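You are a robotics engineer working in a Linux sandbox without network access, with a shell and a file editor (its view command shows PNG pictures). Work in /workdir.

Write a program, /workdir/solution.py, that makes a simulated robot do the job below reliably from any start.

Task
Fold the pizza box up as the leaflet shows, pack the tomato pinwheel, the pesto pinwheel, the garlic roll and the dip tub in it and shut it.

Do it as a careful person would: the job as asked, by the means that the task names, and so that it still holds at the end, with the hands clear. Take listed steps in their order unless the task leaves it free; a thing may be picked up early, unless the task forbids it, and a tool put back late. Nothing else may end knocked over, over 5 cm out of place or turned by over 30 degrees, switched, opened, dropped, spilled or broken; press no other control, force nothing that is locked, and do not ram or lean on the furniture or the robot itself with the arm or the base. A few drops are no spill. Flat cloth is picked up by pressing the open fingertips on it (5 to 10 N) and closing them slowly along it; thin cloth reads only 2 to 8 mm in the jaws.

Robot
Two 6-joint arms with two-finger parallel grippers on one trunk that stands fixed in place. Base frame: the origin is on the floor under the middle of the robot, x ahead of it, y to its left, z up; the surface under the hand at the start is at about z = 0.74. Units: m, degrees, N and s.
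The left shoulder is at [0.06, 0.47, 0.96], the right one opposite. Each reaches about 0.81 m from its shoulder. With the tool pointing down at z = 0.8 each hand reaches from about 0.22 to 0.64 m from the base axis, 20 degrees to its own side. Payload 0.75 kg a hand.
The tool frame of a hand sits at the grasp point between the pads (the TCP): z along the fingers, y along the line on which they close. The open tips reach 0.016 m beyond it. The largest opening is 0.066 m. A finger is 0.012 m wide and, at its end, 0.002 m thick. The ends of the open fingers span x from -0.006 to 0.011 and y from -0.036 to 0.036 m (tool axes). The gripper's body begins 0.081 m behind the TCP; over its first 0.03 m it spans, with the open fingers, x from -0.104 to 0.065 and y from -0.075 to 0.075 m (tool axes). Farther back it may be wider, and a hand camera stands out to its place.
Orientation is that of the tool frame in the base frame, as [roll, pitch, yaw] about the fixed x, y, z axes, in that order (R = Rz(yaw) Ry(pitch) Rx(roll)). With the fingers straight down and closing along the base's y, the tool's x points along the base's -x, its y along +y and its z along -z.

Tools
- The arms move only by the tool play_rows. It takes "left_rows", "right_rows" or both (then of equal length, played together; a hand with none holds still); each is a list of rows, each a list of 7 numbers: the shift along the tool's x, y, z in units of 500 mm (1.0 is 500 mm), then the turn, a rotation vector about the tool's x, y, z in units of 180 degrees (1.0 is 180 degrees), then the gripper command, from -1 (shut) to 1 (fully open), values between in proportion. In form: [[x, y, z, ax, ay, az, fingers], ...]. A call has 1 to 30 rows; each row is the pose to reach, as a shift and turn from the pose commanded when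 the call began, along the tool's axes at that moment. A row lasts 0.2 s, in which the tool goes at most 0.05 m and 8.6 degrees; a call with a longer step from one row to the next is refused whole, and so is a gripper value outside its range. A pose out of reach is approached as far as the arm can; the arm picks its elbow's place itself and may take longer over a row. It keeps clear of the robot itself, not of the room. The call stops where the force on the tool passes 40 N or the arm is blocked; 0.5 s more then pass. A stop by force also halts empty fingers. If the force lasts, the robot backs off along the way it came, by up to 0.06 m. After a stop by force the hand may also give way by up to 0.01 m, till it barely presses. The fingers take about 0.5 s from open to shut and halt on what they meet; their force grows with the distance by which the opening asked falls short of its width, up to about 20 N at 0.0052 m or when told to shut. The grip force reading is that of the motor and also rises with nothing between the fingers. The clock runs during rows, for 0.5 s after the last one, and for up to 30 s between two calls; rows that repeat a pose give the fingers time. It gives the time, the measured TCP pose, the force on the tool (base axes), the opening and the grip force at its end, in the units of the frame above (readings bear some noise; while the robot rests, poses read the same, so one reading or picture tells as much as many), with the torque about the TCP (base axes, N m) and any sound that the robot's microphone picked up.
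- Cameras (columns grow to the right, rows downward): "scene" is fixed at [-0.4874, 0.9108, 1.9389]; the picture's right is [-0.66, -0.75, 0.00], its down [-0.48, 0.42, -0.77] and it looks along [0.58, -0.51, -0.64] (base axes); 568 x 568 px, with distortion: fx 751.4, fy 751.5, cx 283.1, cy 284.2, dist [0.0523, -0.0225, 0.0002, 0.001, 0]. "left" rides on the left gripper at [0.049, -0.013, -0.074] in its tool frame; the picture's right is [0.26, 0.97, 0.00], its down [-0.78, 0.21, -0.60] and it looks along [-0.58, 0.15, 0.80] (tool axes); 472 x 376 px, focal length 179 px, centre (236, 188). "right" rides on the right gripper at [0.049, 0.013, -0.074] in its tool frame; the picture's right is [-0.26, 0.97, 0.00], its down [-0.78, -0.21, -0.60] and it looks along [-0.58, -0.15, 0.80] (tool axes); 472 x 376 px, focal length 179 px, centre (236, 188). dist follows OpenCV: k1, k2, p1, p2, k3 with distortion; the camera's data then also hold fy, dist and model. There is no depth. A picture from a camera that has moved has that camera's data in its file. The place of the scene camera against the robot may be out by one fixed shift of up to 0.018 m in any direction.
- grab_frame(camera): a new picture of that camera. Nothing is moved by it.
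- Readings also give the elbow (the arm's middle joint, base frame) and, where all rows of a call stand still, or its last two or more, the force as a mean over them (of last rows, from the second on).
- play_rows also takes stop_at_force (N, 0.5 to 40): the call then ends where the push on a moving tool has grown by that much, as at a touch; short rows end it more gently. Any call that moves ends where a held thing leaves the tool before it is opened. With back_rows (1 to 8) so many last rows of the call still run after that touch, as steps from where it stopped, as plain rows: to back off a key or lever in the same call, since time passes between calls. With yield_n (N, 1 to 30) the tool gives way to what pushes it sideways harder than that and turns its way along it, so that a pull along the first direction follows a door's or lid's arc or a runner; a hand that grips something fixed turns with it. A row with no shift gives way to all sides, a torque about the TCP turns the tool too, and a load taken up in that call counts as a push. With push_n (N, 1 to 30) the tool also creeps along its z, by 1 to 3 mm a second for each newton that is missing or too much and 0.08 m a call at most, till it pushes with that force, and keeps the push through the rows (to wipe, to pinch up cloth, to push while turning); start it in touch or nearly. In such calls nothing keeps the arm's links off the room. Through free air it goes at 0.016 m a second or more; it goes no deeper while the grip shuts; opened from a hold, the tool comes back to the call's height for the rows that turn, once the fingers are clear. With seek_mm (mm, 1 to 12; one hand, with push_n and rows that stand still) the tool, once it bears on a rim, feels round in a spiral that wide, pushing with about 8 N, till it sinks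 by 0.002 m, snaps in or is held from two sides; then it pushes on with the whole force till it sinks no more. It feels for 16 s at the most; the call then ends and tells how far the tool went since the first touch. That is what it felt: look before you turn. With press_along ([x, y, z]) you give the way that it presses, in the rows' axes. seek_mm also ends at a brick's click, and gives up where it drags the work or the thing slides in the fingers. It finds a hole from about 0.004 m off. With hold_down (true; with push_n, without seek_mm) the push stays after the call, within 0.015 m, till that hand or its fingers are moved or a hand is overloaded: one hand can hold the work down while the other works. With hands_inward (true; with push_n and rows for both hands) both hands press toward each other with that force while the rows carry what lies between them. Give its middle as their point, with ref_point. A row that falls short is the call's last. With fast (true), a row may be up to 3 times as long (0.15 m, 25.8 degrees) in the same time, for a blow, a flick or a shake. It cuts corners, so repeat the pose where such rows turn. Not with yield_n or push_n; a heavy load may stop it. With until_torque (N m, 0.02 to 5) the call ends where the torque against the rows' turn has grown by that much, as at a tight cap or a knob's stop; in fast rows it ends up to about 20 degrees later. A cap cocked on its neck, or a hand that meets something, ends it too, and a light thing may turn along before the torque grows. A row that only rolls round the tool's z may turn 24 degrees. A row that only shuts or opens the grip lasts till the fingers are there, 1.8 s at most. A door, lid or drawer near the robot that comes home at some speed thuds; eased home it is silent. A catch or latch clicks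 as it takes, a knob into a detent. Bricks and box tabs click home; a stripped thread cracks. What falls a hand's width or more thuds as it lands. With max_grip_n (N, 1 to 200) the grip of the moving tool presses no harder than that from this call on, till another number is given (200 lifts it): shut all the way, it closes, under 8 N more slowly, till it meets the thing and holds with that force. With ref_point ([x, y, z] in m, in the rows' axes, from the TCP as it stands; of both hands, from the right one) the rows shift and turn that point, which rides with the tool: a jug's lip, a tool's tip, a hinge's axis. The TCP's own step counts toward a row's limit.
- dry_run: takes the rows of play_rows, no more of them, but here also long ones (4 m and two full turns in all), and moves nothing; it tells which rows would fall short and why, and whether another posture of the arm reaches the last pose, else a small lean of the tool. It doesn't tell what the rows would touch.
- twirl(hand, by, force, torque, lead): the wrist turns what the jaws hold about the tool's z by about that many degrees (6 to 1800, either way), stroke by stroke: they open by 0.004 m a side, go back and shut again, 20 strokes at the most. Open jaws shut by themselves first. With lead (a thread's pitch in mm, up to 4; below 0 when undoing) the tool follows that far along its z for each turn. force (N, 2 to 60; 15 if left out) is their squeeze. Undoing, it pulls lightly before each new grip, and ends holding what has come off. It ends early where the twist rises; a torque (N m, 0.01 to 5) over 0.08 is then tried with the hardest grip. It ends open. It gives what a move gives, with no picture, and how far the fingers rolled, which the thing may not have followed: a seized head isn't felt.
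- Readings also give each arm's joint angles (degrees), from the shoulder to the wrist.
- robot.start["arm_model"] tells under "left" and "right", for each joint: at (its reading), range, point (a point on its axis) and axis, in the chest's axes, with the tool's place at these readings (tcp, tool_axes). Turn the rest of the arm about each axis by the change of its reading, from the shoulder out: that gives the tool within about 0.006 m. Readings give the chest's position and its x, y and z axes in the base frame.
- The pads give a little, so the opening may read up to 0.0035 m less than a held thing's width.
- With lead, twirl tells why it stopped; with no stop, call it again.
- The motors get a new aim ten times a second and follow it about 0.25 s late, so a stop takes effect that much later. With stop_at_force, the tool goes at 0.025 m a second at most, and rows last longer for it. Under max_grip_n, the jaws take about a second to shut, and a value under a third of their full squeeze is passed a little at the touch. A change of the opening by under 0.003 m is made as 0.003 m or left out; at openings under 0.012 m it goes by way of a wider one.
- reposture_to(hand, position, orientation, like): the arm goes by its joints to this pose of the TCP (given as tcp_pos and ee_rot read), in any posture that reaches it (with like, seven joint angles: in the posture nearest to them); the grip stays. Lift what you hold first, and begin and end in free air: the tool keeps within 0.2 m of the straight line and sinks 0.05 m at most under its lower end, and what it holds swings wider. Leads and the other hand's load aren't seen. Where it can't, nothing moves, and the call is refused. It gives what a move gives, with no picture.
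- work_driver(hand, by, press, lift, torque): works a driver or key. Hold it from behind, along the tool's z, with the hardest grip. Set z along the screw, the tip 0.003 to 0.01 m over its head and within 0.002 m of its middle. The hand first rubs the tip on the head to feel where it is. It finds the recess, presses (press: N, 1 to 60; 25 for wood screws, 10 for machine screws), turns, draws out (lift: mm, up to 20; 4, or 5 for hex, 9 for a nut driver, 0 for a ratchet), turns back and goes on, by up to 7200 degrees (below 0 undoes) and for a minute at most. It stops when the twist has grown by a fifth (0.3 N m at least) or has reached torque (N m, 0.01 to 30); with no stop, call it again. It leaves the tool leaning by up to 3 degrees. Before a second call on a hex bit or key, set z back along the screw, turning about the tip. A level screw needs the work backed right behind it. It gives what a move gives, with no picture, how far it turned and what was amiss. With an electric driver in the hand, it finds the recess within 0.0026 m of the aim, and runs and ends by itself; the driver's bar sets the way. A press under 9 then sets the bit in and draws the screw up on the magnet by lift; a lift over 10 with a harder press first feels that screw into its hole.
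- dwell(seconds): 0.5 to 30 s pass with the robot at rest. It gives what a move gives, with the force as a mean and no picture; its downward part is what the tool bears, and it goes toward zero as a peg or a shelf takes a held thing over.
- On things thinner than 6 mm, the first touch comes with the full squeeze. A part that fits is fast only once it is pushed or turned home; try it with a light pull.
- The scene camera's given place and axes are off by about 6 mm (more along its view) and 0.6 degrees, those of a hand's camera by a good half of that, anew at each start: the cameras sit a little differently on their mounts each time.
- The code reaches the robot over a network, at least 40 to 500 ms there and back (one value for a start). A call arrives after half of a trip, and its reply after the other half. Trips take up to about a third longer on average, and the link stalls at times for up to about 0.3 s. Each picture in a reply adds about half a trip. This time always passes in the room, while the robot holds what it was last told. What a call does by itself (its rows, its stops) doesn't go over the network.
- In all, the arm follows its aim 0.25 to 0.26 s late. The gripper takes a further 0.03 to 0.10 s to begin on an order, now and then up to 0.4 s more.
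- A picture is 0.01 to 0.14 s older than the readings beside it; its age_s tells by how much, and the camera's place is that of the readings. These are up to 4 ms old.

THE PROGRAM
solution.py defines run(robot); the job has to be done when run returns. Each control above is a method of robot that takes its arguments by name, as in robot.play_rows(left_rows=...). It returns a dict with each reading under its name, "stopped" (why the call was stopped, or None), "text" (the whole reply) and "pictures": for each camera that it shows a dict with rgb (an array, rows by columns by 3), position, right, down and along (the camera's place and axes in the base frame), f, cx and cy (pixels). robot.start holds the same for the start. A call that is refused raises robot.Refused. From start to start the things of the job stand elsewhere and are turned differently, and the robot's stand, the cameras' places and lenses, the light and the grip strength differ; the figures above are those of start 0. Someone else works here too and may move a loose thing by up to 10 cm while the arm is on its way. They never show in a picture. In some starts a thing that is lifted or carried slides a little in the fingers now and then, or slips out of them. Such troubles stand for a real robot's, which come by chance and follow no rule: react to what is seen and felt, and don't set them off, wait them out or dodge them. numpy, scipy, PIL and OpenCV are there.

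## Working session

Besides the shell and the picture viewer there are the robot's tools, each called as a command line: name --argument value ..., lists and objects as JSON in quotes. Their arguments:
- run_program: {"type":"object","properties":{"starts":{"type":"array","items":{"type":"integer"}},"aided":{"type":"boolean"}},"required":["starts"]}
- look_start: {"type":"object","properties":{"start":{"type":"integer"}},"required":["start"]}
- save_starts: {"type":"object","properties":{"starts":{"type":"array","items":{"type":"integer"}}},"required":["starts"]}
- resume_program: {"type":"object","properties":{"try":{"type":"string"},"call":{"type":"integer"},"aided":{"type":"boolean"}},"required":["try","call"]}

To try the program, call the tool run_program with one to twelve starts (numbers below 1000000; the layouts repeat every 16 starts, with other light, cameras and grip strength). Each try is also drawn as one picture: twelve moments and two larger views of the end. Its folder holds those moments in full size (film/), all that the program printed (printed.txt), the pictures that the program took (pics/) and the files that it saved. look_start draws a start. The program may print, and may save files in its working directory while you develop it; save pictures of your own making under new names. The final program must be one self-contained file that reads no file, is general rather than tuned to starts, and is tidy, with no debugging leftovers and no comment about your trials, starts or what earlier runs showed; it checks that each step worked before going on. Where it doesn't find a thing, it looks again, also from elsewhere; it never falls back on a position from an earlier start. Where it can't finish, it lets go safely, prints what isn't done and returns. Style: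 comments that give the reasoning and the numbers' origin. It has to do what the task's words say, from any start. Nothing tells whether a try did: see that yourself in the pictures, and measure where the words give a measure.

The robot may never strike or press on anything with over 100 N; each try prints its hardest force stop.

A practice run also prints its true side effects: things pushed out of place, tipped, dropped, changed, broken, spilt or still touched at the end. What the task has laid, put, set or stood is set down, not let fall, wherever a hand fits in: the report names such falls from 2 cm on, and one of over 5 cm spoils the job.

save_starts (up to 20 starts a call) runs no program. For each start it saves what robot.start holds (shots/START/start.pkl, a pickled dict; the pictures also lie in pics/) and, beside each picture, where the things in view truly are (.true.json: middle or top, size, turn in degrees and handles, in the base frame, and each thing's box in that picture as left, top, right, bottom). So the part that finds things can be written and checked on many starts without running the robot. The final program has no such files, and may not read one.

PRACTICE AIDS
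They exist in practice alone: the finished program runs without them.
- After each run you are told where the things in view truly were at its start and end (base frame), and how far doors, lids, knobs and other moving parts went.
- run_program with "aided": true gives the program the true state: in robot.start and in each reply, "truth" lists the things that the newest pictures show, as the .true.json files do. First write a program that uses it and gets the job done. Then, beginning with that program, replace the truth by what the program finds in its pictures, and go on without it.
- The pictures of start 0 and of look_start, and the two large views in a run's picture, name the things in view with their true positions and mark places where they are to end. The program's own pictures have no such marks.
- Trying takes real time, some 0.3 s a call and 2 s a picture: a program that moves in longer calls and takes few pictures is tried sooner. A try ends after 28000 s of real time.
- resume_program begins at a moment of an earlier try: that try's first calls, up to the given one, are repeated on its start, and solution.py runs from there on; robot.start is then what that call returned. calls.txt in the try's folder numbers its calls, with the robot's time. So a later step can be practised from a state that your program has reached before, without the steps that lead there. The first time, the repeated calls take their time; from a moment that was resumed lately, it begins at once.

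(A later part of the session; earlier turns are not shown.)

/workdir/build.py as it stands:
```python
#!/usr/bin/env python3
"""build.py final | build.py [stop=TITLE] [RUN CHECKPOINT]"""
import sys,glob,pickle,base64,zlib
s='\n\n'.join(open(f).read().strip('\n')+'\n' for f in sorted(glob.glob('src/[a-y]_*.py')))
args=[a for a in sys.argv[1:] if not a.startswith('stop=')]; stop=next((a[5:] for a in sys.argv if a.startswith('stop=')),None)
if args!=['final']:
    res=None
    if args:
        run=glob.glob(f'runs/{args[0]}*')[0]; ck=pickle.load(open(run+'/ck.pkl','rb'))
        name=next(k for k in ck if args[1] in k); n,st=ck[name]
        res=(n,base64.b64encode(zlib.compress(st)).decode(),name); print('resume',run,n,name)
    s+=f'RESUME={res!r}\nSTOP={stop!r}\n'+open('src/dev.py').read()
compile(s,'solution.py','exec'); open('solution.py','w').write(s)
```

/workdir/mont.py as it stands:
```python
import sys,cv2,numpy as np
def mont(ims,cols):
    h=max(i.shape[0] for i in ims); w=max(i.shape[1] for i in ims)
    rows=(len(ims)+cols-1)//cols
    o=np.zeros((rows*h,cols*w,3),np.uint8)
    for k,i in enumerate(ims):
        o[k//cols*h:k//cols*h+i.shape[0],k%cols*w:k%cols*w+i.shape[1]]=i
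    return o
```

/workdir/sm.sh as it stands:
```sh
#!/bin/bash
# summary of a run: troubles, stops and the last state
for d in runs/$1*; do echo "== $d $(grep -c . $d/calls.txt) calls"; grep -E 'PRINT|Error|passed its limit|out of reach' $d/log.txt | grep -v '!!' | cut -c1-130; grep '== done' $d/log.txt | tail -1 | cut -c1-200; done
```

```bash
cd /workdir && sed -n 1,330p src/f_job.py
```

```text
# ---------------------------------------------------------------- the job

# Views of the table's middle for calibration, for the left hand (mirrored for the right): the tips' x, y
# and height, then azimuth, lean and roll. They differ widely, so that each joint's offset shows.
VIEWS = ((390, 70, 170, -55, 10, 0), (410, 110, 130, -55, 0, 0), (380, 50, 90, -20, 20, -40), (470, 60, 90, -90, 25, 40),
         (400, 0, 70, -50, 33, 60), (480, 10, 70, -50, 33, -60), (350, 100, 60, -45, 5, 70), (500, 90, 60, -45, 15, -50))
# From these places, one after the other, the left hand looks for a food.
LOOKOUTS = ((400, 310), (540, 310), (400, 170), (500, 170), (400, 430), (540, 430), (370, 40), (450, 60))
# The front wall is worked over one of its tabs, on the side away from the robot.
TAB = 42
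FRONT = ("front", "top", "inner")
# Bent any farther, a side would force its ears against the panels beside them.
SIDE_BEND = 145
# Where along the far side the right hand holds the box, and its lean: behind the front ear's reach.
RIGHT_GRIP = (-33, 43)
# How often a step is begun before the job is given up.
TRIES = 4


class Job(Bench):
    """The steps, in the leaflet's order. Each can be begun again after withdraw(); `again` says so."""

    def __init__(self, robot):
        super().__init__(robot)
        self.packed = set()

    def find_blank(self, again):
        """Find the blank, and on its outline calibrate both arms and all three cameras."""
        est = self.est
        est.forget()
        before = self.look("scene")
        for hand, side in zip(HANDS, (1, -1)):
            self.travel(hand, vec(380, 150 * side, TABLE + 240), tool(-45 * side, 5), OPEN, rest=1)
        cams = [self.look(hand) for hand in HANDS]
        if est.search([before, *cams], 180, np.arange(-180, 180, 3))[1] < 0.5:
            raise Trouble("the blank is not to be seen")
        # The hands' cameras are off by less than the scene's.
        est.search(cams, 32, np.arange(-6, 7, 2), gain=0)
        est.shaken(12, 2)
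        self.park("left")
        for hand, side in (("right", -1), ("left", 1)):
            poor = 0
            for k, (x, y, z, azimuth, lean, roll) in enumerate(VIEWS):
                self.travel(hand, vec(x, y * side, TABLE + z), tool(azimuth * side, lean, roll * side), OPEN, rest=1)
                cam = self.look(hand)
                if k == 0:
                    est.fit_fingers(cam)
                matched, expected = est.update(cam)
                poor += matched < 0.5 * expected
            self.park(hand)
            if poor > 2:
                raise Trouble("the blank's outline doesn't fit")
        scene = self.look("scene")
        apparent = est.apparent(scene)
        if norm(apparent - est.apparent(before)) > 9 and again < 2:
            raise Trouble("the blank has been moved")
        est.aim_scene(scene, apparent)
        est.update(scene)

    # ---- sides

    def sweep_side(self, hook, name, spots):
        """Bend a side so far that it stays nearly upright; else its ear would stand above the front wall."""
        self.pin(OTHER[hook.hand], spots, hook.path(20, SIDE_BEND))
        self.est.expect(name, max(12, self.angle(name)), 8)
        self.est.shaken(5, 2)
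        self.survey()
        self.crease(hook, name, SIDE_BEND, 4.5)
        self.confirm(name, kept(SIDE_BEND), 62)

    def far_side(self, again):
        """Flat card can't be picked off the table, so seesaw it: press the near side down over the edge."""
        if again and self.measure("far", 0) > 62:
            return
        self.drag(TABLE_EDGE + 82, -32, 8)
        hook, R = Hook("left", (81.5, 50), X, 50, 30, -Y, 45), jaws(X, -20, Y, 20)
        self.go("left", hook.at(66, 55))
        self.go("right", (vec(-124, -30, 30), R, 0))
        self.slide(4, right=[(vec(-124, -30, 4), R), (vec(-124, -30, -3 - 2 * again), R, 0, -1.5 * UP)])
        self.get_under(hook)
        self.slide(2, right=[(vec(-124, -30, 8), R, 0, NONE)])
        self.lift("right", 40)
        self.sweep_side(hook, "far", product((10, -10, -30), (-15, -35, -55)))

    def near_side(self, again):
        """From now on the far side is the handle: lifting it a little lifts the other flaps off the table."""
        if again and self.measure("near", 0) > 62:
            return
        self.grip_far("left", 35, 35)
        self.carry("left", 418, -35, 8)
        hook = Hook("right", (-81.5, -35), -X, 50, 30, Y, 0)
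        self.go("right", hook.at(66, 55))
        self.recheck()
        self.pitch("left", -340, 6 + again)
        self.get_under(hook)
        self.pitch("left", -340, -6 - again)
        self.let_go("left")
        self.sweep_side(hook, "near", product((-10, 10, 30), (5, 25, 45)))

    # ---- ears

    def turn_ear(self, hand, side, end):
        """Pinch the ear from above and turn it about its crease; the grip keeps the soft side upright."""
        name, s, e = f"{side} {end} ear", (1 if side == "far" else -1), (1 if end == "front" else -1)
        now = self.est.angles()

        def grip(wall, angle, flip, lean, gap=0, out=0):
            R, t = fold({side: wall, name: angle})[name]
            z, y = -s * X * cos(lean) + e * Y * sin(lean), flip * UP
            axes = fold({side: 87, name: angle})[name][0] @ np.array([np.cross(y, z), y, z]).T
            return R @ vec(s * (116 + out), e * 115, CARD / 2) + t, axes, gap

        def path(flip, lean):
            turned = [grip(85, a, flip, lean) for a in angles]
            return [grip(now[side], now[name], flip, lean, 34, out) for out in (34, 0)] + turned

        angles, ways = np.linspace(now[name], 156, 11), list(product((1, -1), (-16, -8, 0, 8, 16)))
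        way = ways[self.stance(hand, [path(*way) for way in ways])]
        above, astride, *turned = path(*way)
        self.go(hand, above)
        self.slide(8, rest=3, **{hand: [astride, astride[:2] + (0,)]})
        if not ONE_CARD[0] < self.arm[hand].width < ONE_CARD[1]:
            raise Trouble(f"the fingers have missed the {name}")
        self.slide(12, rest=1, **{hand: turned})
        if self.arm[hand].width < ONE_CARD[0]:
            raise Trouble(f"the {name} has slipped out")
        # Let go only near where the ear comes to rest, so that it doesn't spring against the finger.
        p, R, _ = grip(85, 94, *way)
        back = [point for point, a in zip(turned, angles) if a > 100]
        self.slide(12, **{hand: back[-2::-1] + [(p, R, 0), (p, R, 30), (p + UP * 40, R)]})
        self.est.expect(name, kept(156), 8)

    def squeeze_ear(self, hand, side):
        """Crease a back ear flat against its side. Unless it rests square, the back wall jams under it."""
        name, s = side + " back ear", (1 if side == "far" else -1)
        now = self.est.angles()

        def straddle(angle, lean, outer, up=35, gap=None):
            wall, R = self.wall_pose(side, -89.3 - 38 * cos(angle), now[side] if angle < 100 else 86, lean, hand, up)
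            inner = 38 * sin(max(angle, 90)) + CARD / 2
            inward = R[:, 1] * np.sign(-s * R[0, 1])
            return wall + inward * (inner - outer) / 2, R, inner + outer if gap is None else gap

        def path(lean):
            arc = [straddle(a, lean, outer) for a, outer in ((90, 10), (110, 9), (130, 7), (150, 5))]
            first = now[name] - 20
            return [straddle(first, lean, 10, 68), straddle(first, lean, 10), *arc, straddle(172, lean, 2, gap=0)]

        paths = [path(lean) for lean in (5, 15, 25)]
        points = paths[self.stance(hand, paths)]
        self.go(hand, points[0])
        self.slide(9, rest=5, **{hand: points[1:]})
        width = self.arm[hand].width
        self.slide(12, **{hand: points[-2::-1]})
        if not 4 < width < 16:
            raise Trouble(f"the {name} doesn't lie flat on its side")
        self.est.expect(name, kept(172), 4)

    def back_ear(self, again, side):
        name = side + " back ear"
        if again:
            self.measure(name, self.angle(name))
        if not self.held:
            self.grip_far("left", 45, 45)
            self.carry("left", 395, -40, 3)
            self.upright("left", 85, 3)
        self.recheck()
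        if self.angle(name) < 70:
            self.turn_ear("right", side, "back")
        self.squeeze_ear("right", side)
        if side == "far":
            self.carry("left", 395, -35, 10)
            self.let_go("left")
            self.park("left")

    def front_ear(self, again, side):
        name = side + " front ear"
        if again and self.measure(name, self.angle(name)) > 75:
            return
        if not self.held:
            self.grip_far("right", *RIGHT_GRIP)
            self.carry("right", 395, -35, 10)
            self.upright("right", 85, 3)
        self.recheck()
        self.turn_ear("left", side, "front")

    # ---- front wall

    def raise_front(self, again):
        """Lift wall, top and inner wall together to upright; they come back to some 40 degrees."""
        if again and self.measure("front", 0) > 30:
            return
        self.grip_far("right", *RIGHT_GRIP)
        self.carry("right", 410, -120, 15)
        self.upright("right", 90, 0)
        hook = Hook("left", (TAB, 86.5), Y, vec(50, 7.1, 48.4), 35, X, 0)
        self.go("left", hook.at(122, 60))
        self.recheck()
        self.pitch("right", -340, 4.5 + again)
        self.get_under(hook)
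        self.pitch("right", -340, -4.5 - again, -10 * UP)
        self.slide(6, left=[hook.bending((a, 5, 5), min(1.5, a / 20)) for a in range(10, 91, 10)])
        self.slide(8, left=[hook.bending((a, 0, 0), 0) for a in (85, 70, 55, 40)] + [hook.at(150, 90)])
        self.confirm("front", 42, 25)
        self.lift("left", 50)

    def front_stands(self):
        """Look at the front wall. Only with the inner wall down inside does it stay upright by itself."""
        states = [(42, 0, 0), (52, 30, 10), (52, 55, 25), (52, 45, 50), (52, 32, 70)]
        states.insert(0 if self.angle("front") > 80 else 1, (89.5, 85, 94))
        self.survey(*(dict(zip(FRONT, angles)) for angles in states))
        return self.angle("front") > 80

    def on_inner(self, angles, force, depth=9):
        """A point on the inner wall's outside, `depth` from its edge, and the push square to it."""
        R, t = fold(dict(zip(FRONT, angles)))["inner"]
        return R @ vec(TAB, 192 - depth, -CARD / 2) + t, R[:, 2] * force

    def roll_front(self):
        """Push the inner wall over the ears with one finger, then narrow the jaws to fold it down inside."""
        arm, now, R = self.arm["left"], vec(*map(self.angle, FRONT)), jaws(-Y, 35, X, 0)
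        behind = (Y * cos(35) - UP * sin(35)) * OPEN / 2
        first = self.on_inner(now, 0, 20)[0] + behind
        self.go("left", (first + vec(0, 45, 60), R, OPEN))
        path = [(first + vec(0, 30, 15), R), (first + vec(0, 20, 0), R)]
        # The top's two creases are alike and only 7 mm apart. The first has to yield first, against the near ear
        # as well, so push near them: there its lever is a third longer than the second one's.
        for *angles, force, depth in ((60, 4, 4, 1, 22), (75, 5, 5, 2, 26), (91, 8, 8, 3, 30), (91, 25, 11, 5, 30),
                                      (91, 45, 11, 5.5, 30), (91, 62, 11, 5.5, 28), (91, 76, 12, 5, 22)):
            p, push = self.on_inner(np.maximum(angles, now), force, depth)
            path.append((p + behind, R, OPEN, push))
        self.slide(5, left=path)

        def fold_in(top, inner):
            """One fingertip on the inner wall, the other at the foot of the outer one."""
            (p, push), outer = self.on_inner((90, top, max(inner, now[1] + now[2] - top)), 4), vec(TAB, 88, 15)
            R = jaws(-Y, np.clip(atan2(p[2] - outer[2], outer[1] - p[1]), 0, 38), X, 0)
            gap = (p - outer) @ R[:, 1]
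            return outer + R[:, 1] * gap / 2, R, min(OPEN, abs(gap)), push * UP - 2 * Y

        # The near ear is pushed inward at first and props the inner wall up. It slips back when the hand eases off.
        for _ in range(4):
            self.slide(8, rest=1, left=[fold_in(76, 14), fold_in(88, 16), fold_in(92, 32)])
            if arm.lag() < 7:
                break
            self.slide(8, rest=1, left=[fold_in(88, 16), fold_in(70, 14)])
        self.slide(8, left=[fold_in(92, 45), fold_in(92, 58)])

    def seat_tabs(self):
        """The tabs land on the base short of their slots, and jam there unless the inner wall is lifted.

        Tilting the shut jaws does that; tilting them back takes it down into the slots, where each tab clicks."""
        arm, foot = self.arm["left"], vec(TAB, 83, 13)
        tilted = lambda ramp: jaws(-Y, ramp, X, 15)
        for tilt in (10, 14, 10, 14, 16):
            gap = min(36, arm.width + 6)
            self.slide(8, rest=3, left=[(foot - Y * (gap - 9) / 4, tilted(-5), gap, NONE), (foot, tilted(-5), 0)])
            with suppress(Trouble):
                self.slide(6, rest=2, left=[(foot, tilted(tilt))])
                self.slide(6, rest=2, left=[(foot, tilted(0), 0, -8 * UP), (foot, tilted(10 - tilt), 0, -12 * UP)])
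            if self.clicks >= 2:
                break
        self.slide(8, left=[(foot, tilted(0), 0, NONE), (foot, tilted(0), 30), (foot + UP * 70, tilted(0))])
        self.est.expect("front", 89.5, 1)

    def lock_front(self, again):
        standing = again and self.front_stands()
        self.grip_far("right", *RIGHT_GRIP)
        self.carry("right", 385, -85, 15)
        self.upright("right", 90, 10)
        self.recheck()
        if not standing:
            self.clicks = 0
            self.roll_front()
        elif self.clicks < 2:
            self.go("left", (vec(TAB, 77, 80), jaws(-Y, -5, X, 15), 36))
        if self.clicks < 2:
            self.seat_tabs()
        if not self.front_stands():
            raise Trouble("the front wall has sprung back")
        # A push on top of the wall takes the tabs all the way home.
        top, R = vec(0, 82, 54), jaws(X, 15, -Y, -4)
        self.go("left", (top + 20 * UP, R, 0))
        self.slide(4, rest=3, left=[(top, R), (top, R, 0, -20 * UP)])
        self.lift("left", 30)
        if self.clicks < 2 and again < TRIES - 1:
            raise Trouble("the tabs haven't clicked")
        for name in (*FRONT, "near", "far", "near front ear", "far front ear"):
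            self.est.expect(name, 89.5, 0.5)
        self.carry("right", 420, -30, 0)
        self.let_go("right")
        self.park("right")

    # ---- the lid's flaps

    def float_lid(self, again=0):
        """Crease the back a little, so that it keeps the lid a finger's height off the table."""
        self.grip_front()
        self.carry("left", 438, 55, -3)
        hook = Hook("right", (0, -86.5), -Y, vec(50.1, 162.4, 41.3), 35, X, 15)
        self.go("right", hook.at(270, 65))
        self.recheck()
        self.pitch("left", 88, -7)
        self.get_under(hook)
        self.pitch("left", 88, 7, -5 * UP)
        top = 41 + 4 * again
        self.slide(10, right=[hook.bending((a, min(a, 9), 1), 0.5) for a in np.linspace(6, top, 5)])
        self.slide(12, right=[hook.bending((a, 0, 0), 0) for a in np.linspace(top, 6, 5)] + [hook.at(275, 25), hook.at(275, 80)])
        self.let_go("left")
        self.survey(*({"back": a} for a in (9, 0, 3, 6, 12, 15)))
        if self.angle("back") < 5.5:
            raise Trouble("the lid lies on the table")

    def lid_flap(self, again, name, hand, end, place):
        """Hook a flap of the floating lid, pin the lid down and bend the flap over to `end`."""
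        least, s = kept(end) - 12, {"far wing": 1, "near wing": -1, "flap": 0}[name]
        if again and self.measure(name, self.angle(name)) > least + 5:
            return
        if self.angle("back") < 4.5:
            self.float_lid(again)
        if norm(self.est.box()[1][:2] - place[:2]) > 25 or abs(wrap(self.yaw() - place[2])) > 5:
            self.park("right")
            self.grip_front()
            self.carry("left", *place)
            self.let_go("left")
        if s:
            along = AWAY[hand]
            y = -220 - 5 * along[1]
            hooks = [Hook(hand, (s * 77.3, y), s * X, 40.7, 30, along, lean) for lean in (-15, 0, 15, 30, 40, 50)]
            # In line with the hook, or the lid would turn about the pin.
```

```bash
cd /workdir && sed -n 331,600p src/f_job.py
```

```text
            spots = [(-s * x, y + along[1] * dy) for x in (-5, 10) for dy in (25, 40)]
        else:
            hooks = [Hook(hand, (0, -299), -Y, 41.3, 30, X, lean) for lean in (-30, -15, 0, 15, 30)]
            spots = [(0, -170), (0, -190), (0, -210)]
        hook = hooks[self.stance(hand, [[h.at(56, 55), h.at(48, 0)] + h.path(30, end, 0, 4) for h in hooks])]
        self.go(hand, hook.at(56, 70))
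        self.recheck()
        self.get_under(hook, 10)
        self.pin(OTHER[hand], spots, hook.path(20, end))
        self.crease(hook, name, end, 4.5)
        self.est.expect("back", 8, 3)
        self.park(hand)
        self.confirm(name, kept(end), least)

    # ---- packing

    def slot(self, name):
        B, c = self.est.box()
        return c + B @ vec(*FOOD[name][2], CARD)

    def see_food(self, cam, name, around, span):
        """Where the middle of a food's underside is: in the box, on the lid, on the board or on the table."""
        taken = [self.slot(other) for other in self.packed if other != name]
        place = spot_food(cam, name, around, span, taken)
        if place is None:
            return None
        B, c = self.est.box()
        x, y, _ = B.T @ (place - c)
        if abs(x) < 80 and -300 < y < 84:
            place[2] = TABLE + CARD + max(0, -86.5 - y) * sin(self.angle("back"))
        else:
            u = cam.project(place + [35 * vec(cos(a), sin(a), 0) for a in range(0, 360, 10)])
            wood, grey = cam.sample(cam.warm, u, 0) > 0.4, cam.sample(cam.card, u, 0) < -0.5
            place[2] = BOARD if wood.sum() > grey.sum() else TABLE
        return spot_food(cam, name, place, 16, taken)

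    def seek_food(self, name):
        for x, y in LOOKOUTS:
            away = vec(x, y, 0) - SHOULDER["left"]
            self.travel("left", vec(x, y, TABLE + 185), tool(atan2(away[1], away[0]), 4), OPEN)
            cam = self.look("left")
            place = self.see_food(cam, name, vec(x + 20, y, BOARD), 200)
            if place is not None:
                return place, cam
        raise Trouble(f"the {name} is not to be seen")

    def food_grip(self, name, place, cam):
        """Tool axes for taking and for setting down: as upright as reach allows, the fingers clear of the rest."""
        arm, away, best = self.arm["left"], place - SHOULDER["left"], None
        others = [spot_food(cam, other, place, 90, [place]) for other in FOOD if other != name]
        others = np.array([(*p + 12 * UP, FOOD_RADIUS) for p in others if p is not None] + [(0, 0, 0, 0)])
        self.shape = {k: v for k, v in self.est.panels().items() if k not in ("base", "back", "lid")}
        for lean, swerve in product(range(0, 37, 6), (0, 22, -22, 45, -45, 68, -68, 90)):
            R, Q = tool(atan2(away[1], away[0]) + swerve, lean), self.est.box()[0] @ tool(FOOD[name][3], lean)
            poses = (place + 7 * UP, R), (place + 75 * UP, R), (self.slot(name) + 75 * UP, Q)
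            if all(arm.reaches(*pose) and arm.joints_for(*pose)[2] > 46 for pose in poses):
                fingers = balls("left", arm.joints_for(*poses[0]), OPEN)[:10]
                score = min(4, apart(fingers, others), self.distances(fingers)["box"] + 6) - lean / 10 - abs(swerve) / 50
                if best is None or score > best[0]:
                    best = score, R, Q
        if best is None:
            raise Trouble(f"the {name} is out of reach")
        return best[1:]

    def pack(self, again, name):
        arm = self.arm["left"]
        if again or not self.packed:
            self.park("right")
            self.park("left")
            self.survey()
        place, cam = self.seek_food(name)
        for _ in range(4):
            if norm(place - self.slot(name)) < 10:
                return self.packed.add(name)
            R, Q = self.food_grip(name, place, cam)
            low = UP * (5 + tip_drop(R))
            self.travel("left", place + low + 55 * UP, R, OPEN, rest=1)
            cam = self.look("left")
            aimed_at, place = place, self.see_food(cam, name, place, 120)
            if place is None:
                place, cam = self.seek_food(name)
            elif norm(place - aimed_at) < 12:
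                break
        else:
            raise Trouble(f"the {name} doesn't keep still")
        self.move(step=8, left=[(place + low + 40 * UP, R), (place + low, R)], rest=1)
        # Dough keeps a dent from 7 N on.
        self.play({"left": [(arm.goal, 0)] * 4}, max_grip_n=4)
        if abs(arm.width - FOOD[name][1]) > 11:
            raise Trouble(f"the fingers have missed the {name}")
        # Over the 54 mm front wall, with a margin for sag and for sliding in the fingers.
        over = lambda p: vec(*p[:2], TABLE + 70) + low
        to = self.slot(name)
        try:
            self.move(step=14, left=[(over(place), R), (over(to), Q)])
            self.move(step=7, left=[(to + low, Q)], rest=1)
        except Trouble:
            if arm.width > 30:
                self.move(step=8, left=[(over(arm.pose()[0]), R), (over(place), R), (place + low, R)])
            raise
        self.play({"left": [(arm.goal, min(OPEN, max(arm.width, FOOD[name][1]) + 9))] * 2})
        self.move(step=10, left=[(to + low - Q[:, 2] * 40, Q), (over(to), Q, OPEN)], options={"max_grip_n": 200})
        if spot_food(self.look("left"), name, to, 12) is None:
            raise Trouble(f"the {name} is not in its place")
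        self.packed.add(name)

    # ---- shutting

    def on_lid(self, back, lid, reach, force):
        """The right's open fingertips side by side on the lid's outside, `reach` from its hinge."""
        R, t = fold({"back": back, "lid": lid})["lid"]
        A = jaws(X, 0, Y, 45)
        return R @ vec(0, -136.6 - reach, -5 * abs(R[:, 2] @ A[:, 0])) + t, A, 50, R[:, 2] * force

    def astride(self, lid, push):
        """One fingertip 7 mm from the hinge, where the back bears it, and one farther up the lid.

        The first keeps the light box from sliding, and the hand's tilt alone sets the lid's angle."""
        R, t = fold({"back": 90, "lid": lid})["lid"]
        return R @ vec(0, -136.6 - 7 - OPEN / 2, 0) + t, jaws(Y, 90 - lid, X, 0), OPEN, push

    def on_flap(self, lid, flap, reach, force):
        """The left's open fingertips side by side on the flap's outside, `reach` from its crease."""
        R, t = fold({"back": 89, "lid": lid + 1, "flap": flap})["flap"]
        A = jaws(X, 0, -Y, 50)
        return R @ vec(0, -299 - reach, 0) + t + 5 * A[:, 0], A, 50, R[:, 2] * force

    def square_ears(self):
        """A back ear that a finger has brushed stays out, and the back would jam under it. So push both in."""
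        R = jaws(X, 0, Y, 25)
        self.go("right", (vec(0, -118, 80), R, OPEN))
        self.recheck()
        self.slide(8, rest=1, right=[(vec(0, -116, 28), R), (vec(0, -95, 28), R), (vec(0, -76, 28), R, OPEN, 3 * Y)])
        self.slide(10, right=[(vec(0, -100, 30), R, OPEN, NONE), (vec(0, -112, 90), R)])

    def raise_lid(self):
        """Stand the back up, then bring the lid over till its wings are inside; the left holds the box."""
        self.grip_far("left", 45, 45)
        self.carry("left", 395, -35, 5)
        self.upright("left", 89, 4)
        back, lid = self.angle("back"), self.angle("lid")
        if lid > 30:
            # Pushed anywhere but at its hinge, a lid that is creased already would jam its wings on the ears.
            self.let_go("left")
            fence = self.on_flap(0, 0, 0, 0)[1]
            self.go("left", (vec(0, 115, 45), fence, 50))
            self.slide(8, left=[(vec(0, 90, 28), fence, 50, -Y)])
            p, R, gap, _ = self.on_lid(back, lid, 12, 0)
            self.go("right", (p - 25 * Y, R, gap))
            self.slide(5, right=[self.on_lid(a, lid, 12, 3) for a in np.linspace(back, 91, 5)])
            return self.slide(8, right=[self.astride(lid + 4, vec(0, 2, -3))])
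        if back < 25:
            self.square_ears()
            R = self.on_lid(0, 0, 0, 0)[1]
            self.go("right", (vec(0, -325, 60), R, 50))
            self.recheck()
            self.slide(8, right=[(vec(0, y, tip_drop(R) + 2.5), R) for y in (-315, -290)])
            path = [self.on_lid(a, min(a - 5, 10), 148, 0.6) for a in np.linspace(max(10, back), 60, 6)]
        else:
            self.go("right", self.on_lid(back - 18, lid, 135, 0))
            path = [self.on_lid(back, lid, 135, 0.6)]
        self.slide(12, right=path + [self.on_lid(a, max(lid, 10), d, 0.8) for a, d in ((70, 135), (80, 118), (91, 100))])
        self.est.shaken(3, 2)
        self.see_lid(90, 10)
        if self.angle("back") < 70:
            raise Trouble("the back doesn't rise")
        # Farther down than 43 degrees, the flap would meet the left hand.
        self.slide(8, right=[self.on_lid(91, max(lid, a), 100, 1.2) for a in (25, 42)])
        self.slide(8, right=[self.astride(43, vec(0, 2, -3))])
        p, R = self.here("left")
        self.slide(8, left=[(p, R, 0, NONE), (p, R, 16), (p - R[:, 2] * 60, R), (p - R[:, 2] * 60 + 50 * Y, R)])
        self.held = None

    def see_lid(self, *expected):
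        self.survey(*({"back": back, "lid": lid} for back, lid in
                      (expected, (88, 91), (85, 80), (88, 68), (52, 52), (52, 25), (30, 5), (8, 0), (12, 60), (12, 110))))
        return self.angle("back") + self.angle("lid")

    def tuck(self):
        """At a lid angle of 66 the flap's edge is 20 mm over the front wall; from 98 degrees on it clears that wall."""
        hold = vec(0, 2, -6)
        self.slide(6, right=[self.astride(a, hold) for a in (58, 66)])
        self.est.expect("back", 90, 1)
        self.est.expect("lid", 66, 3)
        self.est.shaken(3, 2)
        first = min(self.angle("flap"), 70) - 18
        p, R = self.on_flap(66, first, 34, 0)[:2]
        self.go("left", (p + vec(0, 25, 10), R, 50))
        self.recheck()
        if self.angle("lid") < 55:
            raise Trouble("the lid doesn't come down")
        self.slide(5, left=[self.on_flap(66, a, 33, f) for a, f in ((first, 0), (80, 1), (95, 2), (114, 3))])
        # Both hands go down together; the left's tips slide up the flap to stay over the front wall.
        for lid, flap, reach in ((72, 114, 30), (77, 112, 23), (80, 108, 15)):
            self.slide(3, left=[self.on_flap(lid, flap, reach, 3)], right=[self.astride(lid, hold)])
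        self.slide(8, left=[(vec(0, 125, 85), R, 50, NONE)])
        self.slide(4, rest=3, right=[self.astride(91.5, hold)])
        self.slide(6, rest=3, right=[self.astride(66, hold)])
        self.est.expect("flap", 88, 1)
        if self.see_lid(88, 91) < 174:
            self.est.expect("flap", 50, 10)
            return False
        return True

    def shut(self, again):
        """The flap is pushed in past the front wall. It then springs against that wall, which keeps the lid shut."""
        if again:
            if self.see_lid(self.angle("back"), self.angle("lid")) > 174:
                return
            self.measure("flap", self.angle("flap"))
        if self.angle("back") + self.angle("lid") < 130:
            self.raise_lid()
        else:
            self.go("right", self.astride(self.angle("lid") - 10, NONE))
        if not any(self.tuck() for _ in range(3)):
            raise Trouble("the flap doesn't go in")
        self.lift("right")
        self.robot.dwell(seconds=3)
        self.est.shaken(4, 2)
        if self.see_lid(88, 91) < 174:
            self.est.expect("flap", 55, 10)
            raise Trouble("the lid has sprung open")

    # ---- all of it

    def steps(self):
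        yield "finding the blank", self.find_blank
        yield "the far side", self.far_side
        yield "the near side", self.near_side
        for end, step in (("back", self.back_ear), ("front", self.front_ear)):
            for side in ("near", "far"):
                yield f"the {side} {end} ear", partial(step, side=side)
        yield "raising the front wall", self.raise_front
        yield "locking the front wall", self.lock_front
        yield "floating the lid", self.float_lid
        # The wings have to rest square to pass inside the sides, so they are creased flat.
        # The flap is bent less, as its spring is needed.
        for name, hand, end, place in (("near wing", "left", 172, (438, 55, -3)), ("far wing", "right", 172, (425, 55, -12)),
                                       ("flap", "right", 125, (425, 55, -12))):
            yield "the " + name, partial(self.lid_flap, name=name, hand=hand, end=end, place=place)
        for name in FOOD:
            yield "packing the " + name, partial(self.pack, name=name)
        yield "shutting the lid", self.shut

    def attempt(self, title, step):
        for again in range(TRIES):
            try:
                if again:
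                    self.held = None
                    self.withdraw()
                    self.est.shaken(5, 3)
                step(again)
                return True
            except (Trouble, self.robot.Refused) as why:
                print(f"{title}: {why}")
        return False


def run(robot):
    job = Job(robot)
    left = list(job.steps())
    with suppress(Trouble, robot.Refused):
        job.withdraw()
        while left and job.attempt(*left[0]):
            left.pop(0)
    with suppress(Trouble, robot.Refused):
        job.withdraw()
    print("Not done: " + ", ".join(title for title, _ in left) if left else "The box is folded, packed and shut.")
```

```bash
cd /workdir && python3 build.py && python3 off.py | tail -5
```

```text
   l raise_lid<shut 17 [-28  36  96 -65  41 105] arm 115 body-box=9
   r tuck<<genexpr> 9 [40 33 92 28 44 17] arm 165 body-box=-25
   r tuck<<genexpr> 9 [49 44 72 -1 66 45] arm 103 body-box=2
   r tuck<<genexpr> 12 [40 33 92 28 44 17] arm 103 body-box=3
2126
```

run_program --starts '[48,49]' --aided true

```text
start 48: the program ran to its end; ended at 936 s after 400 calls; force stops 0; side effects: none; picture: runs/062_start48/film.png
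truly, at the start (base frame, m): pizza box middle [0.477, -0.007, 0.741], turned -158.0 degrees; tomato pinwheel middle [0.357, 0.265, 0.764], turned -60.0 degrees; pizza box inside top [0.478, -0.008, 0.743], turned -158.0 degrees; pesto pinwheel middle [0.417, 0.329, 0.764], turned 70.0 degrees; garlic roll middle [0.477, 0.265, 0.767], turned -90.0 degrees; dip tub middle [0.535, 0.33, 0.767], turned -90.0 degrees; serving board middle [0.445, 0.297, 0.746], turned -90.0 degrees; pizza box right front ear middle [0.336, 0.057, 0.741], turned to -0.0 degrees (shut 90.0, open 0.0); pizza box right side middle [0.379, -0.047, 0.741], turned to 0.0 degrees (shut 90.0, open 0.0); pizza box inner wall middle [0.414, 0.149, 0.741], turned to 0.0 degrees (shut 90.0, open 0.0); pizza box front wall middle [0.435, 0.097, 0.741], turned to -0.0 degrees (shut 90.0, open 0.0); pizza box wall top middle [0.424, 0.123, 0.741], turned to -0.0 degrees (shut 90.0, open 0.0); pizza box right back ear middle [0.421, -0.15, 0.741], turned to 0.0 degrees (shut 90.0, open 0.0); pizza box left front ear middle [0.534, 0.138, 0.741], turned to -0.0 degrees (shut 90.0, open 0.0); pizza box back wall middle [0.52, -0.11, 0.741], turned to -0.0 degrees (shut 90.0, open 0.0); pizza box left side middle [0.576, 0.033, 0.741], turned to 0.0 degrees (shut 90.0, open 0.0)
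truly, at the end (base frame, m): pizza box middle [0.398, -0.016, 0.741], turned -175.0 degrees; pizza box inside top [0.398, -0.018, 0.743], turned -175.0 degrees; serving board middle [0.445, 0.297, 0.746], turned -90.0 degrees; pizza box right back ear middle [0.352, -0.103, 0.767], turned to 90.8 degrees (shut 90.0, open 0.0); pizza box back wall middle [0.405, -0.104, 0.767], turned to 87.6 degrees (shut 90.0, open 0.0); pizza box wall top middle [0.392, 0.067, 0.792], turned to 90.1 degrees (shut 90.0, open 0.0); pizza box front wall middle [0.391, 0.07, 0.767], turned to 89.4 degrees (shut 90.0, open 0.0); pizza box lid flap middle [0.392, 0.059, 0.772], turned to 87.6 degrees (shut 90.0, open 0.0); pizza box lid middle [0.399, -0.023, 0.792], turned to 92.1 degrees (shut 90.0, open 0.0); pizza box right lid wing middle [0.325, -0.026, 0.773], turned to 98.3 degrees (shut 90.0, open 0.0); pizza box right side middle [0.317, -0.023, 0.767], turned to 89.6 degrees (shut 90.0, open 0.0)
truly, parts that move: pizza box right front ear turns from 90 (shut) to 0 (open) degrees: -0 at the start, -20.5 to 156.3 on the way, 89.6 at the end; pizza box right side turns from 90 (shut) to 0 (open) degrees: 0 at the start, -2.5 to 144 on the way, 89.6 at the end; pizza box inner wall turns from 90 (shut) to 0 (open) degrees: 0 at the start, 0 to 113.4 on the way, 89.1 at the end; pizza box front wall turns from 90 (shut) to 0 (open) degrees: -0 at the start, -0 to 91.3 on the way, 89.4 at the end; pizza box wall top turns from 90 (shut) to 0 (open) degrees: -0 at the start, -0 to 96.7 on the way, 90.1 at the end; pizza box right back ear turns from 90 (shut) to 0 (open) degrees: 0 at the start, -20.5 to 172 on the way, 90.8 at the end; pizza box left front ear turns from 90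 (shut) to 0 (open) degrees: -0 at the start, -10.3 to 144.8 on the way, 89.6 at the end; pizza box back wall turns from 90 (shut) to 0 (open) degrees: -0 at the start, -1.9 to 90.6 on the way, 87.6 at the end
[400] The box is folded, packed and shut.

start 49: the program ran to its end; ended at 772 s after 388 calls; force stops 0; side effects: none; picture: runs/062_start49/film.png
truly, at the start (base frame, m): pizza box middle [0.445, -0.038, 0.741], turned 170.0 degrees; tomato pinwheel middle [0.37, 0.253, 0.764], turned -40.0 degrees; pizza box inside top [0.445, -0.04, 0.743], turned 170.0 degrees; pesto pinwheel middle [0.404, 0.334, 0.764], turned 90.0 degrees; garlic roll middle [0.483, 0.295, 0.767], turned -70.0 degrees; dip tub middle [0.515, 0.375, 0.767], turned -70.0 degrees; serving board middle [0.442, 0.314, 0.746], turned -70.0 degrees; pizza box right side middle [0.341, -0.019, 0.741], turned to 0.0 degrees (shut 90.0, open 0.0); pizza box right front ear middle [0.361, 0.092, 0.741], turned to -0.0 degrees (shut 90.0, open 0.0); pizza box inner wall middle [0.476, 0.127, 0.741], turned to 0.0 degrees (shut 90.0, open 0.0); pizza box right back ear middle [0.321, -0.128, 0.741], turned to 0.0 degrees (shut 90.0, open 0.0); pizza box wall top middle [0.471, 0.1, 0.741], turned to -0.0 degrees (shut 90.0, open 0.0); pizza box front wall middle [0.466, 0.072, 0.741], turned to -0.0 degrees (shut 90.0, open 0.0); pizza box back wall middle [0.425, -0.148, 0.741], turned to -0.0 degrees (shut 90.0, open 0.0); pizza box right lid wing middle [0.31, -0.239, 0.741], turned to 0.0 degrees (shut 90.0, open 0.0); pizza box left side middle [0.55, -0.058, 0.741], turned to 0.0 degrees (shut 90.0, open 0.0)
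truly, at the end (base frame, m): pizza box middle [0.424, 0.061, 0.741], turned 166.0 degrees; tomato pinwheel middle [0.37, 0.253, 0.764], turned -40.0 degrees; pizza box inside top [0.424, 0.06, 0.743], turned 166.0 degrees; pesto pinwheel middle [0.404, 0.334, 0.764], turned 90.0 degrees; garlic roll middle [0.483, 0.295, 0.767], turned -70.0 degrees; dip tub middle [0.515, 0.375, 0.767], turned -70.0 degrees; pizza box lid flap middle [0.352, -0.232, 0.788], turned to 71.6 degrees (shut 90.0, open 0.0); serving board middle [0.442, 0.314, 0.746], turned -70.0 degrees; pizza box left lid wing middle [0.444, -0.169, 0.777], turned to 96.8 degrees (shut 90.0, open 0.0); pizza box wall top middle [0.444, 0.142, 0.792], turned to 88.9 degrees (shut 90.0, open 0.0); pizza box right lid wing middle [0.299, -0.133, 0.777], turned to 96.7 degrees (shut 90.0, open 0.0); pizza box lid middle [0.372, -0.15, 0.758], turned to -0.9 degrees (shut 90.0, open 0.0); pizza box front wall middle [0.445, 0.146, 0.767], turned to 89.4 degrees (shut 90.0, open 0.0); pizza box inner wall middle [0.443, 0.139, 0.767], turned to 90.3 degrees (shut 90.0, open 0.0); pizza box right side middle [0.345, 0.081, 0.767], turned to 89.2 degrees (shut 90.0, open 0.0); pizza box back wall middle [0.397, -0.047, 0.745], turned to 7.7 degrees (shut 90.0, open 0.0)
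truly, parts that move: pizza box right side turns from 90 (shut) to 0 (open) degrees: 0 at the start, -5.2 to 144.1 on the way, 89.2 at the end; pizza box right front ear turns from 90 (shut) to 0 (open) degrees: -0 at the start, -20.1 to 156 on the way, 89.6 at the end; pizza box inner wall turns from 90 (shut) to 0 (open) degrees: 0 at the start, 0 to 110.6 on the way, 90.3 at the end; pizza box right back ear turns from 90 (shut) to 0 (open) degrees: 0 at the start, -20.1 to 172 on the way, 92.8 at the end; pizza box wall top turns from 90 (shut) to 0 (open) degrees: -0 at the start, -0 to 97.7 on the way, 88.9 at the end; pizza box front wall turns from 90 (shut) to 0 (open) degrees: -0 at the start, -0.3 to 91 on the way, 89.4 at the end; pizza box back wall turns from 90 (shut) to 0 (open) degrees: -0 at the start, -1.5 to 9.8 on the way, 7.7 at the end; pizza box right lid wing turns from 90 (shut) to 0 (open) degrees: 0 at the start, 0 to 172 on the way, 96.7 at the end
[307] the flap: the flap stands at 43 degrees only
[333] the flap: the flap stands at 43 degrees only
[359] the flap: the flap stands at 44 degrees only
[384] the flap: the flap stands at 41 degrees only
[388] Not done: the flap, packing the tomato pinwheel, packing the pesto pinwheel, packing the garlic roll, packing the dip tub, shutting the lid
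```

```bash
cd /workdir && ./sm.sh 062; ls runs/062_start49 | head -20; grep -n -E 'survey|found|== done' runs/062_start49/log.txt | cut -c1-200 | sed -n 1,80p
```

```text
== runs/062_start48 400 calls
[400] PRINT The box is folded, packed and shut.
[396] == done shutting the lid t 917.4 front=89 top=90 inner=89 back=88 lid=92 flap=88 far=90 ffe=90 fbe=94 fw=92 near=90 nfe=90 nbe=91 nw=98
== runs/062_start49 388 calls
[307] PRINT the flap: the flap stands at 43 degrees only
[333] PRINT the flap: the flap stands at 43 degrees only
[359] PRINT the flap: the flap stands at 44 degrees only
[384] PRINT the flap: the flap stands at 41 degrees only
[388] PRINT Not done: the flap, packing the tomato pinwheel, packing the pesto pinwheel, packing the garlic roll, packing the dip 
[288] == done the far wing t 592.5 front=89 top=89 inner=90 back=8 far=90 ffe=90 fbe=93 fw=97 near=89 nfe=90 nbe=93 nw=97
calls.txt
ck.pkl
film
film.png
log.pkl
log.txt
pics
printed.txt
solution.py
28:[47]    found est [443.8 -35.   -9.9] err [-1.2  3.   0.1]  [-0.1  0.4 -0.4  1.9  2.4  1.1  0.  -0.1 -0.8  0.7  4.7 -0.2 -0.   0.1  1.9  0.2 -0.3 -3.4 -0.7 -1.8  0.  -0.   2.1 -0.5  0.6  0.  -0.1  
29:[47] == done finding the blank t 99.8 
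32:[52]    survey est [443.9 -35.5  -9.9] err [-1.1  2.5  0.1]  0.5s
36:[58]    survey est [373.4 -29.9   1.1] err [-0.6  1.1  1.1]  0.5s
39:[63]    survey est [373.5 -29.9   1.1] err [-0.5  1.1  1.1]  0.4s
43:[69]    survey est [359.1 -27.2   6.6] err [-0.9  0.8  0.6]  0.4s
52:[80]    survey est [354.4 -25.8   7.5] err [1.4 2.2 0.5]  0.5s
61:[91]    survey est [347.5 -24.5  10.5] err [-0.5  1.5  0.5]  0.6s
62:[91] == done the far side t 172.3 far=75
64:[95]    survey est [347.6 -24.6  10.5] err [-0.4  1.4  0.5]  0.6s
68:[101]    survey est [419.6 -36.7   7.8] err [-0.4  1.3  0.8]  0.7s
75:[110]    survey est [425.8 -32.9   9.1] err [-1.2  1.1  0.1]  0.7s
83:[120]    survey est [426.7 -33.    9.9] err [-1.3  1.   0.9] nfe=0/-6 nbe=0/-6 0.7s
84:[120] == done the near side t 222.9 far=75 near=76 nfe=-6 nbe=-6
86:[124]    survey est [426.7 -33.    9.8] err [-1.3  1.   0.8] near=67/76 nfe=0/-6 nbe=0/-6 0.7s
90:[130]    survey est [394.3 -39.2   3. ] err [-0.7  1.8  1. ] near=67/75 nfe=0/-6 nbe=0/-6 0.6s
100:[139] == done the near back ear t 277.7 far=84 near=75 nfe=-6 nbe=93
101:[142]    survey est [394.8 -39.    3.1] err [-1.2  1.   1.1] near=67/75 nfe=0/-6 nbe=89/93 0.6s
113:[153] == done the far back ear t 319.9 far=76 fbe=93 near=75 nfe=-6 nbe=93
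115:[157]    survey est [394.  -36.    9.8] err [-1.   2.   0.8] far=83/76 near=67/75 nfe=0/-6 nbe=89/93 0.5s
119:[163]    survey est [393.5 -34.9  10.1] err [-0.5  2.1  1.1] near=67/75 nfe=0/-6 nbe=90/93 0.6s
125:[168] == done the near front ear t 349.7 far=84 fbe=93 near=76 nfe=82 nbe=93
126:[171]    survey est [393.8 -34.8  10.1] err [-1.2  2.2  0.1] near=67/76 nbe=90/93 0.6s
132:[176] == done the far front ear t 369.4 far=82 ffe=78 fbe=93 near=76 nfe=82 nbe=93
136:[182]    survey est [ 410.  -118.6   14.8] err [-0.   2.4  0.8] ffe=81/78 near=67/76 nbe=90/93 0.5s
143:[191]    survey est [ 409.7 -118.9   14.9] err [-0.3  5.1  0.9] front=44/41 ffe=81/85 near=67/75 nbe=90/93 0.6s
145:[192] == done raising the front wall t 402.2 front=41 far=88 ffe=85 fbe=93 near=75 nfe=82 nbe=93
148:[197]    survey est [382.8 -86.4  15. ] err [-0.2  2.6  1. ] front=43/40 ffe=81/86 near=67/75 nbe=90/93 0.5s
162:[213]    survey est [383.6 -87.1  15. ] err [-1.4  2.9  1. ] top=85/80 inner=94/99 ffe=82/90 near=67/89 nfe=83/90 nbe=90/93 0.7s
169:[219] == done locking the front wall t 455.9 front=89 top=92 inner=87 far=90 ffe=90 fbe=93 near=89 nfe=90 nbe=93
171:[223]    survey est [422.5 -28.7   0.1] err [-1.5  2.3  0.1] nbe=90/93 0.6s
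175:[229]    survey est [437.3  54.3  -3. ] err [-1.7  1.3 -0. ] nbe=90/93 0.5s
182:[238]    survey est [437.3  54.7  -2.7] err [-2.7  0.7  0.3] back=9/0 nbe=90/93 0.6s
183:[238] == done floating the lid t 490.7 front=89 top=91 inner=89 far=90 ffe=90 fbe=93 near=89 nfe=90 nbe=93
185:[242]    survey est [436.7  54.8  -2.7] err [-3.3  0.8  0.3] nbe=90/93 0.6s
200:[259]    survey est [442.4  57.5  -3.2] err [-2.6  1.5  0.8] nbe=90/93 nw=93/97 0.7s
201:[259] == done the near wing t 533.1 front=89 top=90 inner=89 back=7 far=90 ffe=90 fbe=93 near=89 nfe=90 nbe=93 nw=97
204:[264]    survey est [442.4  57.6  -3.2] err [-2.6  1.6  0.8] nbe=90/93 nw=93/97 0.7s
209:[271]    survey est [425.8  53.5 -11.6] err [-3.2  1.5  0.4] nbe=90/93 nw=93/97 0.6s
224:[288]    survey est [423.7  55.3 -13. ] err [-3.3  0.3  1. ] nbe=90/93 nw=93/97 0.6s
225:[288] == done the far wing t 592.5 front=89 top=89 inner=90 back=8 far=90 ffe=90 fbe=93 fw=97 near=89 nfe=90 nbe=93 nw=97
227:[292]    survey est [423.7  55.3 -13. ] err [-3.3  0.3  1. ] fw=94/97 nw=93/97 0.5s
240:[307]    survey est [423.6  57.5 -13.2] err [-3.4  0.5  0.8] flap=43/65 fw=94/97 nw=93/97 0.6s
246:[314]    survey est [423.6  57.9 -13.2] err [-3.4  0.9  0.8] flap=43/65 fw=94/97 nw=93/97 0.7s
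248:[318]    survey est [423.6  58.  -13.2] err [-3.4  1.   0.8] flap=44/65 fw=94/97 nw=93/97 0.6s
261:[333]    survey est [422.6  59.1 -13.3] err [-3.4  1.1  0.7] flap=43/70 nw=93/97 0.7s
267:[340]    survey est [422.6  59.6 -13.3] err [-3.4  1.6  0.7] flap=43/70 nw=93/97 0.8s
269:[344]    survey est [422.6  59.7 -13.3] err [-3.4  1.7  0.7] flap=43/70 nw=93/97 0.6s
282:[359]    survey est [421.4  61.1 -13.5] err [-3.6  1.1  0.5] flap=44/71 nw=93/97 0.6s
288:[366]    survey est [421.4  61.8 -13.3] err [-3.6  1.8  0.7] flap=44/71 nw=93/97 0.7s
290:[370]    survey est [421.4  61.8 -13.4] err [-3.6  1.8  0.6] flap=44/71 nw=93/97 0.6s
302:[384]    survey est [420.5  63.  -13.2] err [-3.5  2.   0.8] flap=41/72 nw=93/97 0.7s
```

```bash
cd /workdir && cat pv.py; python3 pv.py 062_start49 305 306 307
```

```text
"pv.py RUN call... : the program's pictures at these calls"
import sys,pickle,glob,cv2,numpy as np
from mont import mont
L={e['call']:e for e in pickle.load(open(glob.glob(f'runs/{sys.argv[1]}*')[0]+'/log.pkl','rb'))}
ims=[]
for c in map(int,sys.argv[2:]):
    e=L[c]
    if 'jpg' not in e: print(c,'no picture'); continue
    im=cv2.imdecode(e['jpg'],1)[...,::-1].copy()
    if im.shape[0]>500: im=cv2.resize(im[60:360,150:527],(472,376))
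    cv2.putText(im,str(c),(5,20),0,0.7,(0,255,255),2); ims.append(im)
cv2.imwrite('v/pv.png',mont(ims,min(3,len(ims))))
```

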